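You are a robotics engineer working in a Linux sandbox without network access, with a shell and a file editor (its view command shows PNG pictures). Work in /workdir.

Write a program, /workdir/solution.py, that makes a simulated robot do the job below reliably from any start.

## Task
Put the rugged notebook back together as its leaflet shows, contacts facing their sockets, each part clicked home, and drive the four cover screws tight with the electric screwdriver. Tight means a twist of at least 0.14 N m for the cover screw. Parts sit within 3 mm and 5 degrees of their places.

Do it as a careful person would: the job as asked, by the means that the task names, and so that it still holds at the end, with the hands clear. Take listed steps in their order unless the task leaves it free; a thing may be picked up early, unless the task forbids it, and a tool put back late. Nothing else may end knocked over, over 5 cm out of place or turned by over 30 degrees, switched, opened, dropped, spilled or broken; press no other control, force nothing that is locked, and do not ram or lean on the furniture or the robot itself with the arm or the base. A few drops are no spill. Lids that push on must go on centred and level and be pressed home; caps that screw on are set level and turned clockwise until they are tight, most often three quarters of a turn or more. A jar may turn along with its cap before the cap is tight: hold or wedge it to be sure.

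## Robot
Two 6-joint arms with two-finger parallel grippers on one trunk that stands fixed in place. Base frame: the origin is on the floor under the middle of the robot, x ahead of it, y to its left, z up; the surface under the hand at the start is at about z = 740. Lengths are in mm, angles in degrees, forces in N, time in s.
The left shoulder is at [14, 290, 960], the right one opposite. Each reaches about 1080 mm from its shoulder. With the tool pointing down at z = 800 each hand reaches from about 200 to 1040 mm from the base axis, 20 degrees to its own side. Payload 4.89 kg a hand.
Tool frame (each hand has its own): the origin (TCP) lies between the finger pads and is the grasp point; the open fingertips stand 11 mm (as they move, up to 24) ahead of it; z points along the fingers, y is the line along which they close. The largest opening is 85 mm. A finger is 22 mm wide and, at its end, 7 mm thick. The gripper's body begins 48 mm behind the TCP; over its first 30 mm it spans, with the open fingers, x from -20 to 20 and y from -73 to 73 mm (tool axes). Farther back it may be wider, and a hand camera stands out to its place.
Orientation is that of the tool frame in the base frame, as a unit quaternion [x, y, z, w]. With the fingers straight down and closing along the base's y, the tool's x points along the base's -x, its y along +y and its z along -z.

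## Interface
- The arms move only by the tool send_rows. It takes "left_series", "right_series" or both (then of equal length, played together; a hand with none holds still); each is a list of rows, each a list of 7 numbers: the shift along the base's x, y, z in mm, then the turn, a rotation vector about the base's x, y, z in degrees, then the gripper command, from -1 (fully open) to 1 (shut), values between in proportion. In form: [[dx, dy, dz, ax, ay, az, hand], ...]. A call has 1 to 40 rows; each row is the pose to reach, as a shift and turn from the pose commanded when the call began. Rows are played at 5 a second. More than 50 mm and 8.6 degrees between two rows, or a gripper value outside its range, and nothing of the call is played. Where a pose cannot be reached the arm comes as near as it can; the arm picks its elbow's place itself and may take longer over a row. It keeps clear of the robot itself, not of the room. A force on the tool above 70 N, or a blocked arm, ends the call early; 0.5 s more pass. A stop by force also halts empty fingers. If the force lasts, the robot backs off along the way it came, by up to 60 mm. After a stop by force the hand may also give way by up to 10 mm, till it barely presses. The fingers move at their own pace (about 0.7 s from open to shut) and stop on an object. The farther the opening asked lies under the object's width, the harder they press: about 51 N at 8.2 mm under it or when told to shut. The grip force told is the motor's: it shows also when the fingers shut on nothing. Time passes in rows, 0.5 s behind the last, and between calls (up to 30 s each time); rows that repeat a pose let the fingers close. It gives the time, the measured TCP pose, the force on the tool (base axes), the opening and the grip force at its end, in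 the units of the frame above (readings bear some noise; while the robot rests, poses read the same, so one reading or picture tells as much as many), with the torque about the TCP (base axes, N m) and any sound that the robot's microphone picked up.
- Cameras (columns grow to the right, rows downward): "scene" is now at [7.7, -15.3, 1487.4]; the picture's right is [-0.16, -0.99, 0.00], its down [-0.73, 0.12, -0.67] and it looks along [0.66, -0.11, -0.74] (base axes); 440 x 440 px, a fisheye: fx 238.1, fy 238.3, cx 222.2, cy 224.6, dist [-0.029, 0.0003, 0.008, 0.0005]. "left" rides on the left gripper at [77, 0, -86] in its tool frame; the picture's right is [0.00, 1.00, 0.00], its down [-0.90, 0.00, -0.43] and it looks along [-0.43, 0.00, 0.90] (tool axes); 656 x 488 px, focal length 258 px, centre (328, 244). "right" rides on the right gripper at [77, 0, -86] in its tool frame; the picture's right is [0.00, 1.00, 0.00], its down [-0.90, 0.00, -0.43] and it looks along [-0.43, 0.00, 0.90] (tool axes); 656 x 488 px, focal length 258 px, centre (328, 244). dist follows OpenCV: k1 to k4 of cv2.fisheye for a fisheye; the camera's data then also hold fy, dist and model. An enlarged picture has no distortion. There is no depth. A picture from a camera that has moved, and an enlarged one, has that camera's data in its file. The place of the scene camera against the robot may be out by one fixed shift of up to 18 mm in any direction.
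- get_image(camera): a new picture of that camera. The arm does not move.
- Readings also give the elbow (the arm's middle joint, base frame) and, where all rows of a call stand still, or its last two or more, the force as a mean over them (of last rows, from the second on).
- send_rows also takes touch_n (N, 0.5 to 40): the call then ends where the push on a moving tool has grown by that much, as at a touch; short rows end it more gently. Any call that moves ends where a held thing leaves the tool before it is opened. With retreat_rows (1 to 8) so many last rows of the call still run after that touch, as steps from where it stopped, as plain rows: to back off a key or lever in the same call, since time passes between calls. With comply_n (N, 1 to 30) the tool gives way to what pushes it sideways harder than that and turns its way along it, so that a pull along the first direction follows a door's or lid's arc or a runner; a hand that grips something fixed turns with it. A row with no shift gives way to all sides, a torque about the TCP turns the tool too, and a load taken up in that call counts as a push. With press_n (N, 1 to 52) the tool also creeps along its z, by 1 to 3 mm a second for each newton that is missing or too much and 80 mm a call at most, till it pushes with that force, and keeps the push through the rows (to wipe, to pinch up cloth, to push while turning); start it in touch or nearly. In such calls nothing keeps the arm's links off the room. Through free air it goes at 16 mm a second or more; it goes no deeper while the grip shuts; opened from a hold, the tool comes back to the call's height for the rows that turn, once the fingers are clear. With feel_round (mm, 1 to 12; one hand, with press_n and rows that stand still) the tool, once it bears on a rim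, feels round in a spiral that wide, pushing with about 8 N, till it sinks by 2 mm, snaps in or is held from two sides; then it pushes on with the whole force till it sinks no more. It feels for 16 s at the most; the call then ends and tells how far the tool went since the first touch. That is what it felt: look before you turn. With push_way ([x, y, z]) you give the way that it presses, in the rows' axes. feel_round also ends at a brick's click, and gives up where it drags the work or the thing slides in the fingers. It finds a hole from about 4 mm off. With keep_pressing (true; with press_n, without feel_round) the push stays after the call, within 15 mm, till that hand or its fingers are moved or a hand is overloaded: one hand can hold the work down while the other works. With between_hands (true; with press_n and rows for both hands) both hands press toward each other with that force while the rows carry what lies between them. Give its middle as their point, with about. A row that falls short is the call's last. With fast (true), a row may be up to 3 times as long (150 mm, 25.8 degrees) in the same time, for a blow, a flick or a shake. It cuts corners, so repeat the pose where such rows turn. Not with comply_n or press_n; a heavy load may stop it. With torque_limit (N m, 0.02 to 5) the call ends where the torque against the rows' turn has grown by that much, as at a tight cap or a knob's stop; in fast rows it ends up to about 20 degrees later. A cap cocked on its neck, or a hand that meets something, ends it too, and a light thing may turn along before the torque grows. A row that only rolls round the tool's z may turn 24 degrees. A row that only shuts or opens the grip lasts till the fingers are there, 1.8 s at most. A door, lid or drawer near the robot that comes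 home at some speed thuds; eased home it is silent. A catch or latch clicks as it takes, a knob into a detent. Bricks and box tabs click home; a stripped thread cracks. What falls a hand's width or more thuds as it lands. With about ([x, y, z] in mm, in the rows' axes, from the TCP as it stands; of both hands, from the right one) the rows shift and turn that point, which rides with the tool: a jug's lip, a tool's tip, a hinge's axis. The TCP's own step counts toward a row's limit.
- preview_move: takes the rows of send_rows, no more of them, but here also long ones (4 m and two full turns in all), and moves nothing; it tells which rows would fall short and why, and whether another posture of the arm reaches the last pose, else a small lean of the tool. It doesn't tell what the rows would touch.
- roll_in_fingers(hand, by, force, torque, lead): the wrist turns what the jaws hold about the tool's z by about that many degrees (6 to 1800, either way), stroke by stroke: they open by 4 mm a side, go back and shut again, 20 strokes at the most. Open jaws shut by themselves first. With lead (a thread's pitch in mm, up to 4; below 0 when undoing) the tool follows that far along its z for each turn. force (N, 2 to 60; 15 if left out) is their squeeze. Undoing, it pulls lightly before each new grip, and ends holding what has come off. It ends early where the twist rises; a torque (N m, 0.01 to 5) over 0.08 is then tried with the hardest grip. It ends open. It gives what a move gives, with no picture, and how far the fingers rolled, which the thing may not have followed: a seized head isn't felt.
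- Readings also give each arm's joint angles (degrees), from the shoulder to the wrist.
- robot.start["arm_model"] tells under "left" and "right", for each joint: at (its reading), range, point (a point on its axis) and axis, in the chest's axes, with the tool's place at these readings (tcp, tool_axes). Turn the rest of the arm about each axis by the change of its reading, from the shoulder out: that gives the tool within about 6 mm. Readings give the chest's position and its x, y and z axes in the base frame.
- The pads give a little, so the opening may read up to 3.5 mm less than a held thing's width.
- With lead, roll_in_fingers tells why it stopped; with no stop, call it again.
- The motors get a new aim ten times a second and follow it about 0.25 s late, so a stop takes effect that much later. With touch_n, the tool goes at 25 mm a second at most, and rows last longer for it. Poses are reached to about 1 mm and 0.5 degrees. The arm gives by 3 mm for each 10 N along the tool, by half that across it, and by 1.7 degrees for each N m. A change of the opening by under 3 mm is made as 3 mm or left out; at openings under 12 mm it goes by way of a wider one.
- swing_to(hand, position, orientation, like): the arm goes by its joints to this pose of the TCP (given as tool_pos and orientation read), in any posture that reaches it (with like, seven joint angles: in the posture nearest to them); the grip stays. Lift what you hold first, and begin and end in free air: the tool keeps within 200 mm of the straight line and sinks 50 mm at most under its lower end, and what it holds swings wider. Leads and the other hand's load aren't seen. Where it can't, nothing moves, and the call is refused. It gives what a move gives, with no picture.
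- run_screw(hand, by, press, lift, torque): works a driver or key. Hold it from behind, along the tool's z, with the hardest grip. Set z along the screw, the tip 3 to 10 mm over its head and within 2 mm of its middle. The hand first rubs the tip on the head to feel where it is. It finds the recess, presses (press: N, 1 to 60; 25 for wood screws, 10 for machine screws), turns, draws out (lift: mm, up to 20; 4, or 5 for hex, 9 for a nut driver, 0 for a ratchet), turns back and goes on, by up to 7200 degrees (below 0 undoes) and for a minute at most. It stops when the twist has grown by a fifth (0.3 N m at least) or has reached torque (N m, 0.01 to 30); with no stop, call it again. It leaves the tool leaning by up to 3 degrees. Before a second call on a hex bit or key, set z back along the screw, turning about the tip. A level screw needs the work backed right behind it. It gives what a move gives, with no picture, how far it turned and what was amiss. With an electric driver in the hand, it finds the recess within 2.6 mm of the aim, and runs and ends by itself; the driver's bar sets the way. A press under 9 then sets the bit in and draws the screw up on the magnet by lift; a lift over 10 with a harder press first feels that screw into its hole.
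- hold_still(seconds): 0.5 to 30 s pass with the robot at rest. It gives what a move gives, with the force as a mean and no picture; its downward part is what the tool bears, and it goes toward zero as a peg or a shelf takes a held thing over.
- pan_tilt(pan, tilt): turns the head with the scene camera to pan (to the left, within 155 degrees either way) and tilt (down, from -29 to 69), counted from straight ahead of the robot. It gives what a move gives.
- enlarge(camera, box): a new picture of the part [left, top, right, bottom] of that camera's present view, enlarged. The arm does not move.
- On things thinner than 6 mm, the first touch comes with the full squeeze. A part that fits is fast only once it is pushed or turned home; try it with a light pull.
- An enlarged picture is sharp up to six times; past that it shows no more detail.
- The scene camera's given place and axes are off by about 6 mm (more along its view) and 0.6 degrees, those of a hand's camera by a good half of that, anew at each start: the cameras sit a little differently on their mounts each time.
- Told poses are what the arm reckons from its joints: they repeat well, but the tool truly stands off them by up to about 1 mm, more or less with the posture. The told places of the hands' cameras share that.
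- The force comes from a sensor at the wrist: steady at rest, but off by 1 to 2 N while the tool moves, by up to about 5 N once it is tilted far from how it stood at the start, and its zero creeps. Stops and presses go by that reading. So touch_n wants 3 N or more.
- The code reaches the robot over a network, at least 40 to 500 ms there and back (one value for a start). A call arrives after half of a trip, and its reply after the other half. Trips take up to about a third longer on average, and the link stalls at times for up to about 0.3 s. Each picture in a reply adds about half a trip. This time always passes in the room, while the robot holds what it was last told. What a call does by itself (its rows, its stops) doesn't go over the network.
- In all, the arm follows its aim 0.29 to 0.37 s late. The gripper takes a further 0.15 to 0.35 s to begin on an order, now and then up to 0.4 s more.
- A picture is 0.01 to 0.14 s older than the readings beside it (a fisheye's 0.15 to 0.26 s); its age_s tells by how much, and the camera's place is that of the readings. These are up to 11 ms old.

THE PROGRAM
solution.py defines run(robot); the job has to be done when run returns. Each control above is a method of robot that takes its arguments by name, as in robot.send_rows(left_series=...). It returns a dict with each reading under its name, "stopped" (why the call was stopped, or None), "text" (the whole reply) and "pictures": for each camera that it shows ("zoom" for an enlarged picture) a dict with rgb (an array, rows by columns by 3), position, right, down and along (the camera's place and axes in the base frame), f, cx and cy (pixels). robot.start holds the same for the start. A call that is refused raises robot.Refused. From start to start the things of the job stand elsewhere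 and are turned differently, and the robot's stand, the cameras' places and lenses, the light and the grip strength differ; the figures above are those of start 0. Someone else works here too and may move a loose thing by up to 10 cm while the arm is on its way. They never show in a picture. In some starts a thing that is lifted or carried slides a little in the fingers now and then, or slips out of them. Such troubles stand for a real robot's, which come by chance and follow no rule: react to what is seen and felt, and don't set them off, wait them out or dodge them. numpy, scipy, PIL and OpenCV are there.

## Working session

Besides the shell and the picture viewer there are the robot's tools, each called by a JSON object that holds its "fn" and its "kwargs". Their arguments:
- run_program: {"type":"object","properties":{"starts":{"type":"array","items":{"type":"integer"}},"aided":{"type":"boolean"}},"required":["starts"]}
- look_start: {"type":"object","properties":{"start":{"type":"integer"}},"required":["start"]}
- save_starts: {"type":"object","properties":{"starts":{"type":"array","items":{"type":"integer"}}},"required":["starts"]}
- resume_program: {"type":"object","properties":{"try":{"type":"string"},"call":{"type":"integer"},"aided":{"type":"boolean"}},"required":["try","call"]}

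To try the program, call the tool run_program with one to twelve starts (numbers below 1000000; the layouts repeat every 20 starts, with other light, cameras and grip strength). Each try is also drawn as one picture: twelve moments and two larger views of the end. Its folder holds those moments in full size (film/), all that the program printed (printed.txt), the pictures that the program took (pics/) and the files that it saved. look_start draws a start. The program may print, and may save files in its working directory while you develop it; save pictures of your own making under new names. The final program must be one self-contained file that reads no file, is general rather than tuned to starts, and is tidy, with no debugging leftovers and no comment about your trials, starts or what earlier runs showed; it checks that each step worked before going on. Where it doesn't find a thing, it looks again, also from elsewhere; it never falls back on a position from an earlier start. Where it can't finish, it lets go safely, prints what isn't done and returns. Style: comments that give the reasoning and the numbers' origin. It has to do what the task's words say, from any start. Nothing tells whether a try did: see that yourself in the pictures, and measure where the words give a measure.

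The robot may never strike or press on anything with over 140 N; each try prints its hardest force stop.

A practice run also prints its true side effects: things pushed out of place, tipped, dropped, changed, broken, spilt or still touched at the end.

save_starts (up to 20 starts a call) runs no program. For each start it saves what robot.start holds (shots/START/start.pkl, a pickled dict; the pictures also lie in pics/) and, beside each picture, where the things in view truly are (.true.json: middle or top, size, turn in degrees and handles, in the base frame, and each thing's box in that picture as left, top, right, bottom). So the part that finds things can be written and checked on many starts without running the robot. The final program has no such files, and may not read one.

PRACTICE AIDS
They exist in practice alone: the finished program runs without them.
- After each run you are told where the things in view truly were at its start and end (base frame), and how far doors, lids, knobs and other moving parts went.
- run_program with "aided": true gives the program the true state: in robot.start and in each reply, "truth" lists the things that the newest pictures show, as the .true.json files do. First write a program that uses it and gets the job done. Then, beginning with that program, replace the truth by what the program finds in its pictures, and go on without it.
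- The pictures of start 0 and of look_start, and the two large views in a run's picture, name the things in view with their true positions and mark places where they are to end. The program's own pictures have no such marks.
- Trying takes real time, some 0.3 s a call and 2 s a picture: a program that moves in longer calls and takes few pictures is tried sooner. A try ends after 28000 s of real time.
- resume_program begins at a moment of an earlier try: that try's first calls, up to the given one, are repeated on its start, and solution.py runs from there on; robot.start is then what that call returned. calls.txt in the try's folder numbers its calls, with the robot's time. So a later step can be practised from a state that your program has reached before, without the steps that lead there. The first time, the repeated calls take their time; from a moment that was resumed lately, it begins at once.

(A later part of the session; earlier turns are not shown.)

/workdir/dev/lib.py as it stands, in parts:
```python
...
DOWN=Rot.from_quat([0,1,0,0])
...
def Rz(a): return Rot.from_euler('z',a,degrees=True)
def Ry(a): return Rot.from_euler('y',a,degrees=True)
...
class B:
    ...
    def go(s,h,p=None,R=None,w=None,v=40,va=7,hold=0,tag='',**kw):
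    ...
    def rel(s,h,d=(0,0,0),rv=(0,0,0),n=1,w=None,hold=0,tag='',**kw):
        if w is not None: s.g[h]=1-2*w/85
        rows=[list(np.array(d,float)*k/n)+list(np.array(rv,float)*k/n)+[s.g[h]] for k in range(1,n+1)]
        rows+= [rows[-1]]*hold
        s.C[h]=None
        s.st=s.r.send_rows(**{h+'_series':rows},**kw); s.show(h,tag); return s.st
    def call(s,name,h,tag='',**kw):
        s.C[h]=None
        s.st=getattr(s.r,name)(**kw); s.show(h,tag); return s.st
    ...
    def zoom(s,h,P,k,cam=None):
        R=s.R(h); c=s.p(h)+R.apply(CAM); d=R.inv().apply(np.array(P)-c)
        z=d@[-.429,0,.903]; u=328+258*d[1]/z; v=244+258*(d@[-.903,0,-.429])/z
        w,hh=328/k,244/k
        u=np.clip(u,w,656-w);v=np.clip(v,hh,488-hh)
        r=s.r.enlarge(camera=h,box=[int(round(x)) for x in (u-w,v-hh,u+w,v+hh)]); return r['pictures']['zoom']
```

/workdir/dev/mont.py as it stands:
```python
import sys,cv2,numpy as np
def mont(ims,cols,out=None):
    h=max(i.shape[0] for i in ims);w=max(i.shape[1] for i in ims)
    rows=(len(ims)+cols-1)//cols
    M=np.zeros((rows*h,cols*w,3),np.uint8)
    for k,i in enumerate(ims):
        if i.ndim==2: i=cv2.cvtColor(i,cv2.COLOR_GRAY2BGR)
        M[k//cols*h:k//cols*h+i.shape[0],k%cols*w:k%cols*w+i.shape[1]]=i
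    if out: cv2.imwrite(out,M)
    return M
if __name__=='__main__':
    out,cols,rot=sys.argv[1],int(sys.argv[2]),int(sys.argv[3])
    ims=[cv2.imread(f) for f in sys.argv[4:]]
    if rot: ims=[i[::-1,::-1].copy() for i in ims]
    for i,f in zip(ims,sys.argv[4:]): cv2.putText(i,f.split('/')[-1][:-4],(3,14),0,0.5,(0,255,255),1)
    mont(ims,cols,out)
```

```bash
cd /workdir; d=$(ls -d runs/*/ | tail -1); cut -c1-330 $d/log.txt | grep -v '^ e'; tail -3 $d/calls.txt; python3 dev/mont.py /tmp/a.png 2 1 $(ls $d/pics/*.png | tail -4)
```

```text
grip battery e[-0.2 -0.1 -0.3] t 149.2 left [369.8, 267.9, 764.7] [0.1, -0.1, 63.0] F [0.7, 0.1, -0.9] T [0.09, 0.01, 0.01] w 54.0 g 49.0 |  
touch t 161.5 left [545.8, -135.6, 790.5] [0.2, -0.0, -89.9] F [0.3, -0.7, -2.8] T [-0.08, 0.03, -0.03] w 54.0 g 49.1 | stopped in row 5 (left hand): the force on the tool changed  
press 15 t 163.9 left [545.9, -135.7, 787.8] [0.1, -0.1, -89.9] F [-0.4, -0.5, 11.3] T [0.04, 0.19, -0.02] w 54.0 g 49.2 |  
press 30 t 166.2 left [546.1, -136.0, 787.6] [0.2, -0.1, -90.1] F [-1.2, 0.2, 27.2] T [0.02, 0.16, -0.02] w 54.0 g 48.9 |  
press 45 t 168.6 left [545.9, -135.9, 786.6] [0.2, -0.2, -90.1] F [-3.1, 0.9, 43.1] T [0.13, 0.22, -0.01] w 54.0 g 49.8 |  ['heard: snap']
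[([546.0, -136.0, 766.0], -90.0, 0, [757.0, 774.0])]
grip cover e[-0.5 -0.2  0.2] t 184.8 right [447.5, -401.2, 768.7] [0.1, 0.1, 77.0] F [-0.2, -0.2, -0.2] T [0.02, -0.03, -0.01] w 12.9 g 50.0 |  
[([448.0, -401.0, 814.0], -13.0, 0, [806.0, 821.0])]
[([491.0, -134.0, 813.0], -90.0, 0, [806.0, 821.0])]
touch t 195.7 right [489.8, -134.4, 807.0] [0.0, 0.1, 0.2] F [-0.4, -0.1, 0.6] T [0.02, 0.0, -0.02] w 12.9 g 49.5 | stopped in row 12 (right hand): the force on the tool change 
[([490.0, -135.0, 785.0], -90.0, 0, [778.0, 792.0])]
press 15 t 198.2 right [489.9, -134.4, 806.8] [0.0, 0.1, 0.2] F [-3.1, -1.7, 13.0] T [0.01, 0.1, -0.03] w 12.9 g 49.7 |  
press 30 t 200.6 right [489.2, -134.9, 806.0] [0.1, -0.1, 0.2] F [-3.6, 0.8, 25.9] T [-0.16, -0.25, -0.05] w 12.9 g 49.4 |  ['heard: snap']
[([490.0, -135.0, 784.0], -90.0, 0, [777.0, 791.0])]
grip driver e[ 0.2  0.2 -0.3] t 214.4 right [681.8, -80.8, 944.7] [0.0, -0.2, -3.8] F [0.2, 0.4, 0.0] T [-0.03, 0.03, -0.01] w 42.2 g 49.0 |  
lifted e[ 0.   0.  -0.2] t 217.1 right [681.6, -81.0, 1039.8] [0.0, -0.2, -3.8] F [0.2, 0.0, -3.7] T [0.04, 0.03, 0.0] w 42.2 g 49.9 |  
105 214.5 s get_image
106 217.1 s send_rows
107 217.2 s get_image
```

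View /tmp/a.png

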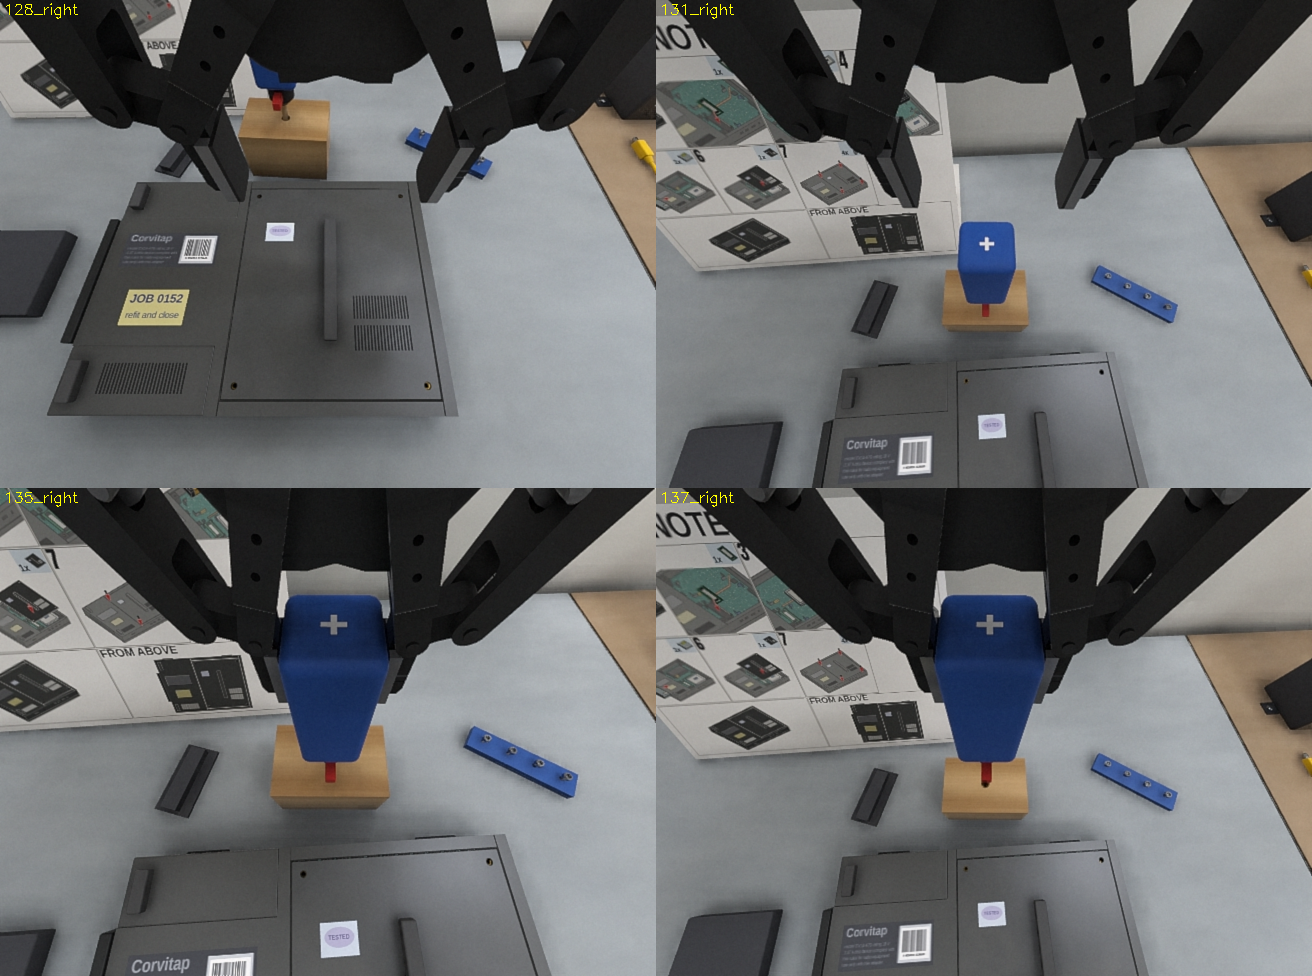

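```bash
cd /workdir; cat > solution.py <<'E'
import sys; sys.path.insert(0,'/workdir/dev')
from lib import *
def tr(b,h,name):
    r=b.r.get_image(camera=h)
    print([ (t['centre'],t.get('yaw'),t.get('tilt'),t.get('foot_top_z'),t.get('now')) for t in r['truth'] if name in t['name']],file=open('log.txt','a'))
def run(robot):
    b=B(robot); h='right'
    N=np.array([490,-70,0.])
    P=[681.6,-81]
    b.go(h,[*P,945],Rz(-4)*DOWN,v=15,touch_n=6,tag='back')
    b.go(h,w=70,hold=4)
    b.go(h,[*P,1020],Rz(-4)*DOWN)
    b.go(h,[*P,1020],Rz(86)*DOWN)
    b.go(h,[*P,942],Rz(86)*DOWN,v=20,hold=2)
    b.go(h,w=0,hold=4,tag='grip driver')
    b.go(h,[*P,1030],Rz(86)*DOWN,v=15,hold=2,tag='lifted')
    L=196
    b.go('left',[520,40,880],Rz(-90)*Ry(-25)*DOWN,w=85)
    for S,H in (([716,-270],[98,19]),([699,-295],[98,-147])):
        b.go(h,[*S,1030],DOWN)
        b.go(h,[*S,760+L+6],DOWN,v=20,hold=2); b.zoom(h,[*S,765],5)
        b.call('run_screw',h,hand=h,by=360,press=6,lift=18,tag='pick'); print(b.st['text'].split('\n')[-3:]); b.zoom(h,[*S,775],5); tr(b,h,'screw')
        b.go(h,[*S,1015],DOWN,v=20)
        H=N[:2]+H
        b.go(h,[*H,1015],DOWN,v=20)
        b.go(h,[*H,780+L+14+5],DOWN,v=10,hold=2); b.zoom(h,[*H,785],5); b.zoom('left',[*H,790],5);tr(b,h,'cover screw')
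        b.call('run_screw',h,hand=h,by=7200,press=12,lift=15,torque=0.2,tag='drive'); b.zoom(h,[*H,785],5); b.zoom('left',[*H,790],5);tr(b,h,'screw')
        b.rel(h,[0,0,30],n=2)
E
```

```text
(no output)
```

{"fn": "resume_program", "kwargs": {"try": "runs/013_start3", "call": 106, "aided": true}}

```text
start 3: the program ran to its end; ended at 483 s after 42 calls; force stops 0; side effects: lap tools power is still touched; picture: runs/014_start3/film.png
truly, at the start (base frame, mm): short memory module middle [691.0, 83.0, 756.0], turned -108.0 degrees; tabbed hard disk middle [667.0, 307.0, 749.0], turned -165.0 degrees; flat battery pack middle [371.0, 268.0, 748.0], turned 63.0 degrees; modular optical drive middle [505.0, 232.0, 771.0], turned 180.0 degrees; vented base cover middle [448.0, -401.0, 747.0], turned -13.0 degrees; cover screw middle [716.0, -270.0, 752.0], turned -124.0 degrees; cover screw middle [699.0, -295.0, 752.0], turned -124.0 degrees; cover screw middle [682.0, -320.0, 752.0], turned -124.0 degrees; cover screw middle [665.0, -345.0, 752.0], turned -124.0 degrees; electric cross screwdriver middle [682.0, -81.0, 899.0], turned -94.0 degrees; way bar (green end pushed in: it drives in; red: o middle [677.0, -81.0, 848.0], slid to 5.0 (shut -5.0, open 5.0); foam rib middle [691.0, 83.0, 747.0], turned -108.0 degrees; rugged notebook middle [490.0, -70.0, 765.0], turned -90.0 degrees; electric cross screwdriver shaft middle [682.0, -81.0, 795.0], turned to 0.0 degrees (shut 0.0, open 360.0); blue screw stand middle [690.0, -308.0, 745.0], turned -124.0 degrees; tool block middle [683.0, -81.0, 775.0], turned -94.0 degrees
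truly, at the end (base frame, mm): flat battery pack middle [546.0, -136.0, 766.0], turned -90.0 degrees; modular optical drive middle [491.0, 38.0, 772.0], turned 180.0 degrees; vented base cover middle [490.0, -135.0, 784.0], turned -90.0 degrees; cover screw middle [700.0, -295.0, 752.0], turned -179.0 degrees; cover screw middle [682.0, -320.0, 752.0], turned -125.0 degrees; cover screw middle [665.0, -345.0, 752.0], turned -125.0 degrees; electric cross screwdriver middle [586.0, -218.0, 958.0], turned -180.0 degrees; way bar (green end pushed in: it drives in; red: o middle [587.0, -213.0, 908.0], slid to 5.0 (shut -5.0, open 5.0); electric cross screwdriver shaft middle [587.0, -218.0, 854.0], turned to -4363.2 degrees (shut 0.0, open 360.0); rugged notebook middle [490.0, -70.0, 765.0], turned -90.0 degrees; foam rib middle [691.0, 83.0, 747.0], turned -108.0 degrees; tool block middle [683.0, -81.0, 775.0], turned -94.0 degrees; foam block middle [505.0, 231.0, 749.0], turned -90.0 degrees; blue screw stand middle [691.0, -308.0, 745.0], turned -125.0 degrees; leaflet middle [864.0, 163.0, 873.0], turned -89.0 degrees; heat sink middle [580.0, 455.0, 760.0], turned -90.0 degrees
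truly, parts that move: way bar (green end pushed in: it drives in; red: o slides from -5 (shut) to 5 (open) mm: 5 at the start, 5 to 5 on the way, 5 at the end; electric cross screwdriver shaft turns from 0 (shut) to 360 (open) degrees: 0 at the start, -4363.2 to 0 on the way, -4363.2 at the end
['head pan, tilt: [-0.4, 41.7]', 'turned: 0.0', 'stopped: nothing hangs on the bit']
['head pan, tilt: [-0.4, 41.7]', 'turned: 0.0', 'stopped: nothing hangs on the bit']
```

```bash
cd /workdir; d=$(ls -d runs/*/ | tail -1); cut -c1-700 $d/log.txt | grep -v '^ e'; tail -3 $d/calls.txt; python3 dev/mont.py /tmp/a.png 3 1 $(ls $d/pics/*zoom.png | tail -12|head -6)
```

```text
back t 222.3 right [681.7, -81.1, 945.4] [0.1, -0.2, -4.4] F [-0.5, -0.3, -2.6] T [-0.08, 0.1, 0.01] w 42.2 g 49.1 |  
grip driver e[ 0.2  0.4 -0.3] t 233.3 right [681.8, -80.6, 941.7] [-0.1, 0.1, 86.1] F [0.0, 0.4, 0.1] T [-0.01, -0.01, 0.02] w 42.2 g 49.4 |  
lifted e[ 0.1  0.1 -0.2] t 235.7 right [681.7, -80.9, 1029.8] [-0.1, 0.1, 86.1] F [0.2, -0.2, -3.9] T [0.06, 0.02, 0.0] w 42.2 g 48.5 |  
pick t 308.8 right [717.4, -274.0, 990.0] [0.1, -0.2, 0.3] F [-0.1, 0.2, -3.5] T [0.0, -0.03, -0.03] w 42.2 g 49.1 | nothing hangs on the bit ['turned: 0.0']
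[([729.0, -286.0, 748.0], -142.0, 180, [740.0, 756.0], None), ([699.0, -295.0, 752.0], -125.0, 0, [744.0, 760.0], None), ([682.0, -320.0, 752.0], -125.0, 0, [744.0, 760.0], None), ([665.0, -345.0, 752.0], -125.0, 0, [744.0, 760.0], None), ([716.0, -274.0, 947.0], -180.0, 1, [880.0, 1015.0], None), ([719.0, -275.0, 843.0], None, None, None, -576.0)]
[([699.0, -295.0, 752.0], -125.0, 0, [744.0, 760.0], None), ([682.0, -320.0, 752.0], -125.0, 0, [744.0, 760.0], None), ([665.0, -345.0, 752.0], -125.0, 0, [744.0, 760.0], None)]
drive t 346.9 right [584.3, -49.9, 969.9] [-0.3, -0.7, 0.3] F [-0.7, -0.2, -5.6] T [0.1, 0.03, 0.02] w 42.2 g 48.7 | the bit climbs out: the screw is home, or wants a harder pus ['turned: 0.0']
[([699.0, -295.0, 752.0], -125.0, 0, [744.0, 760.0], None), ([682.0, -320.0, 752.0], -125.0, 0, [744.0, 760.0], None), ([665.0, -345.0, 752.0], -125.0, 0, [744.0, 760.0], None), ([584.0, -50.0, 927.0], -180.0, 2, [860.0, 995.0], None), ([587.0, -52.0, 824.0], None, None, None, -2486.5), ([691.0, -308.0, 745.0], -125.0, 0, [740.0, 750.0], None)]
 t 348.5 right [584.0, -49.9, 1001.3] [-0.5, -0.8, 0.3] F [0.0, -0.2, -3.5] T [0.05, -0.02, -0.03] w 42.2 g 49.2 |  
pick t 446.8 right [701.4, -295.6, 990.7] [-0.0, -0.2, 0.1] F [-0.2, -0.5, -3.9] T [0.08, -0.03, -0.04] w 42.2 g 49.3 | nothing hangs on the bit ['turned: 0.0']
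[([730.0, -287.0, 748.0], -143.0, 180, [740.0, 756.0], None), ([700.0, -295.0, 752.0], -179.0, 1, [744.0, 760.0], None), ([682.0, -320.0, 752.0], -125.0, 0, [744.0, 760.0], None), ([665.0, -345.0, 752.0], -125.0, 0, [744.0, 760.0], None), ([700.0, -296.0, 948.0], -180.0, 1, [880.0, 1015.0], None), ([703.0, -297.0, 844.0], None, None, None, -3332.1)]
[([700.0, -295.0, 752.0], -179.0, 1, [744.0, 760.0], None), ([682.0, -320.0, 752.0], -125.0, 0, [744.0, 760.0], None), ([665.0, -345.0, 752.0], -125.0, 0, [744.0, 760.0], None)]
drive t 481.5 right [587.8, -218.2, 970.7] [0.2, 0.5, 0.5] F [0.0, -0.4, -3.6] T [0.09, 0.0, -0.01] w 42.2 g 49.3 | it turns freely and follows no thread ['turned: 0.0']
[([682.0, -320.0, 752.0], -125.0, 0, [744.0, 760.0], None), ([665.0, -345.0, 752.0], -125.0, 0, [744.0, 760.0], None), ([586.0, -218.0, 928.0], -180.0, 1, [861.0, 995.0], None), ([587.0, -218.0, 824.0], None, None, None, -4363.2), ([691.0, -308.0, 745.0], -125.0, 0, [740.0, 750.0], None)]
 t 483.1 right [588.0, -218.1, 1000.8] [0.2, 0.5, 0.5] F [0.1, -0.3, -3.8] T [0.06, 0.0, -0.03] w 42.2 g 48.8 |  
146 481.7 s enlarge
147 481.9 s get_image
148 483.1 s send_rows
```

View /tmp/a.png

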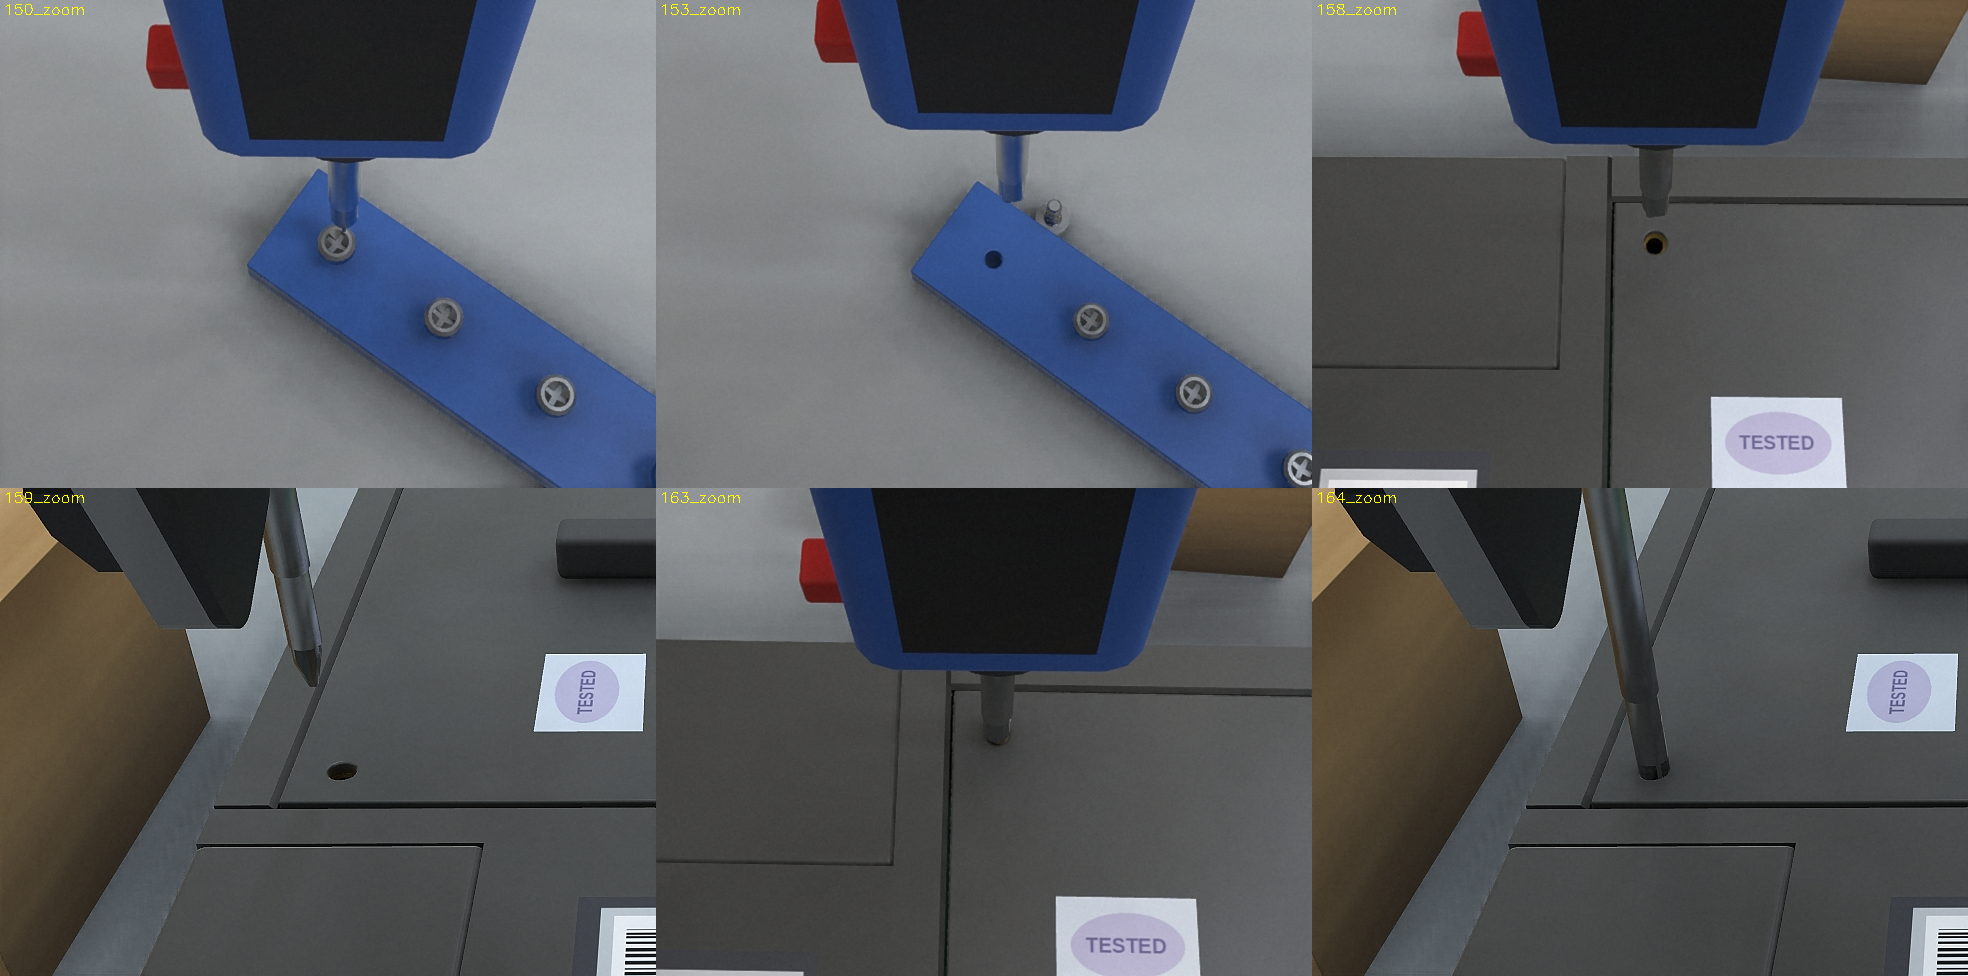

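```bash
cd /workdir; ls; ls dev runs; cat dev/lib.py; cat dev/cam.py; cat solution.py
```

```text
dev
pics
runs
shots
solution.py
start0
dev:
__pycache__
ba.py
ba2.py
cam.py
lib.py
mont.py

runs:
002_start1
003_start5
004_start5
005_start3
006_start1
006_start12
006_start3
007_start3
008_start3
009_start3
010_start3
011_start3
012_start3
013_start3
014_start3
import numpy as np, pickle, cv2
from scipy.spatial.transform import Rotation as Rot
DOWN=Rot.from_quat([0,1,0,0])
CAM=np.array([77.,0,-86])
def Rz(a): return Rot.from_euler('z',a,degrees=True)
def Ry(a): return Rot.from_euler('y',a,degrees=True)
def Rx(a): return Rot.from_euler('x',a,degrees=True)
class B:
    def __init__(s,robot):
        s.r=robot; s.st=robot.start; s.g={h:min(1,max(-1,1-2*s.st[h+'_width']/85)) if s.st[h+'_grip_force']<5 else 1 for h in('left','right')}; s.n=0; s.log=[]; s.C={}
    def p(s,h): return np.array(s.st[h+'_tool_pos'])
    def R(s,h): return Rot.from_quat(s.st[h+'_orientation'])
    def truth(s,name,pic):
        pass
    def show(s,h,tag=''):
        st=s.st
        extra=[l for l in st['text'].split('\n') if not l.startswith(('left_','right_','chest','head','t:')) and 'joints allow' not in l]
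        print(file=open('log.txt','a'),*(tag,'t',st['t'],h,st[h+'_tool_pos'],np.round((s.R(h)*DOWN.inv()).as_euler('xyz',degrees=True),1).tolist(),'F',st[h+'_wrist_force'],'T',st[h+'_torque'],'w',st[h+'_width'],'g',st[h+'_grip_force'],'|',(st['stopped'] or '')[:60],[e for e in extra if not e.startswith('stopped')] or ''))
    def go(s,h,p=None,R=None,w=None,v=40,va=7,hold=0,tag='',**kw):
        p0,R0=s.C.get(h) or (s.p(h),s.R(h))
        d=np.zeros(3) if p is None else np.array(p)-p0; rv=np.zeros(3) if R is None else (R*R0.inv()).as_rotvec(degrees=True)
        if w is not None: s.g[h]=1-2*w/85
        n=int(max(np.linalg.norm(d)/v,np.linalg.norm(rv)/va))+1
        rows=[list(d*k/n)+list(rv*k/n)+[s.g[h]] for k in range(1,n+1)]
        rows+= [rows[-1]]*hold
        s.st=s.r.send_rows(**{h+'_series':rows},**kw)
        s.C[h]=None if s.st['stopped'] or kw else (p0+d,Rot.from_rotvec(rv,degrees=True)*R0)
        if s.C[h]: tag+=' e'+str(np.round(s.p(h)-s.C[h][0],1))
        if s.C[h] and np.linalg.norm(s.p(h)-s.C[h][0])>1.3: s.C[h]=None
        s.show(h,tag); return s.st
    def rel(s,h,d=(0,0,0),rv=(0,0,0),n=1,w=None,hold=0,tag='',**kw):
        if w is not None: s.g[h]=1-2*w/85
        rows=[list(np.array(d,float)*k/n)+list(np.array(rv,float)*k/n)+[s.g[h]] for k in range(1,n+1)]
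        rows+= [rows[-1]]*hold
        s.C[h]=None
        s.st=s.r.send_rows(**{h+'_series':rows},**kw); s.show(h,tag); return s.st
    def call(s,name,h,tag='',**kw):
        s.C[h]=None
        s.st=getattr(s.r,name)(**kw); s.show(h,tag); return s.st
    def camat(s,h,c,R,**kw):
        return s.go(h,np.array(c)-R.apply(CAM),R,**kw)
    def pic(s,h):
        r=s.r.get_image(camera=h); s.last=r['pictures'][h]; return s.last
    def zoom(s,h,P,k,cam=None):
        R=s.R(h); c=s.p(h)+R.apply(CAM); d=R.inv().apply(np.array(P)-c)
        z=d@[-.429,0,.903]; u=328+258*d[1]/z; v=244+258*(d@[-.903,0,-.429])/z
        w,hh=328/k,244/k
        u=np.clip(u,w,656-w);v=np.clip(v,hh,488-hh)
        r=s.r.enlarge(camera=h,box=[int(round(x)) for x in (u-w,v-hh,u+w,v+hh)]); return r['pictures']['zoom']
import numpy as np, cv2, json, glob, os
from scipy.spatial.transform import Rotation as Rot
from scipy.optimize import least_squares
class V:
    def __init__(s,d,rgb,cal=None,name=''):
        s.d=d; s.rgb=rgb; s.name=name
        A=np.array([d['right'],d['down'],d['along']],float); U,_,W=np.linalg.svd(A); s.R0=U@W; s.c0=np.array(d['position'],float)
        s.set(np.zeros(7) if cal is None else cal)
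    def set(s,cal):
        s.c=s.c0+s.R0.T@cal[:3]; s.R=Rot.from_rotvec(np.radians(cal[3:6])).as_matrix()@s.R0
        s.f=s.d['f']*(1+(cal[6] if len(cal)>6 else 0)/100); s.cx=s.d['cx']-.5; s.cy=s.d['cy']-.5
        return s
    def proj(s,P):
        q=(np.asarray(P,float)-s.c)@s.R.T
        return np.stack([s.cx+s.f*q[...,0]/q[...,2],s.cy+s.f*q[...,1]/q[...,2]],-1)
    def ray(s,uv):
        uv=np.asarray(uv,float)
        return np.stack([(uv[...,0]-s.cx)/s.f,(uv[...,1]-s.cy)/s.f,np.ones(uv.shape[:-1])],-1)@s.R
    def onz(s,uv,z):
        r=s.ray(uv); return s.c+r*((z-s.c[2])/r[...,2])[...,None]
    def plane(s,o,eu,ev,nu,nv):
        U,W=np.meshgrid(np.arange(nu),np.arange(nv))
        uv=s.proj(np.asarray(o,float)+U[...,None]*np.asarray(eu,float)+W[...,None]*np.asarray(ev,float)).astype(np.float32)
        return cv2.remap(s.rgb,uv[...,0],uv[...,1],cv2.INTER_CUBIC)
def load(f,cal=None):
    return V(json.load(open(f[:-4]+'.json')),cv2.imread(f)[...,::-1].copy(),cal,os.path.basename(f)[:-4])
def tri(vs,uvs):
    A=np.zeros((3,3));b=np.zeros(3)
    for v,uv in zip(vs,uvs):
        r=v.ray(uv);r/=np.linalg.norm(r);M=np.eye(3)-np.outer(r,r);A+=M;b+=M@v.c
    return np.linalg.solve(A,b)
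def gridview(v,o,ex,ey,xr,yr,s,step=10,gamma=1.):
    """picture with +ex up and +ey left, ticks in mm"""
    o=np.asarray(o,float);ex=np.asarray(ex,float);ey=np.asarray(ey,float)
    im=v.plane(o+xr[1]*ex+yr[1]*ey,-ey/s,-ex/s,int((yr[1]-yr[0])*s),int((xr[1]-xr[0])*s))[...,::-1].copy()
    im=(255*(im/255.)**gamma).astype(np.uint8)
    ov=im.copy()
    for x in range(int(np.ceil(xr[0]/step)*step),int(xr[1])+1,step):
        r=int(round((xr[1]-x)*s)); cv2.line(ov,(0,r),(im.shape[1],r),(255,0,255),1); cv2.putText(im,str(x),(0,r-2),0,0.4,(0,255,255),1);cv2.putText(ov,str(x),(0,r-2),0,0.4,(0,255,255),1)
    for y in range(int(np.ceil(yr[0]/step)*step),int(yr[1])+1,step):
        c=int(round((yr[1]-y)*s)); cv2.line(ov,(c,0),(c,im.shape[0]),(255,0,255),1); cv2.putText(im,str(y),(c+2,10),0,0.4,(0,255,255),1);cv2.putText(ov,str(y),(c+2,10),0,0.4,(0,255,255),1)
    return cv2.addWeighted(im,0.65,ov,0.35,0)
import sys; sys.path.insert(0,'/workdir/dev')
from lib import *
def tr(b,h,name):
    r=b.r.get_image(camera=h)
    print([ (t['centre'],t.get('yaw'),t.get('tilt'),t.get('foot_top_z'),t.get('now')) for t in r['truth'] if name in t['name']],file=open('log.txt','a'))
def run(robot):
    b=B(robot); h='right'
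    N=np.array([490,-70,0.])
    P=[681.6,-81]
    b.go(h,[*P,945],Rz(-4)*DOWN,v=15,touch_n=6,tag='back')
    b.go(h,w=70,hold=4)
    b.go(h,[*P,1020],Rz(-4)*DOWN)
    b.go(h,[*P,1020],Rz(86)*DOWN)
    b.go(h,[*P,942],Rz(86)*DOWN,v=20,hold=2)
    b.go(h,w=0,hold=4,tag='grip driver')
    b.go(h,[*P,1030],Rz(86)*DOWN,v=15,hold=2,tag='lifted')
    L=196
    b.go('left',[520,40,880],Rz(-90)*Ry(-25)*DOWN,w=85)
    for S,H in (([716,-270],[98,19]),([699,-295],[98,-147])):
        b.go(h,[*S,1030],DOWN)
        b.go(h,[*S,760+L+6],DOWN,v=20,hold=2); b.zoom(h,[*S,765],5)
        b.call('run_screw',h,hand=h,by=360,press=6,lift=18,tag='pick'); print(b.st['text'].split('\n')[-3:]); b.zoom(h,[*S,775],5); tr(b,h,'screw')
        b.go(h,[*S,1015],DOWN,v=20)
        H=N[:2]+H
        b.go(h,[*H,1015],DOWN,v=20)
        b.go(h,[*H,780+L+14+5],DOWN,v=10,hold=2); b.zoom(h,[*H,785],5); b.zoom('left',[*H,790],5);tr(b,h,'cover screw')
        b.call('run_screw',h,hand=h,by=7200,press=12,lift=15,torque=0.2,tag='drive'); b.zoom(h,[*H,785],5); b.zoom('left',[*H,790],5);tr(b,h,'screw')
        b.rel(h,[0,0,30],n=2)
```

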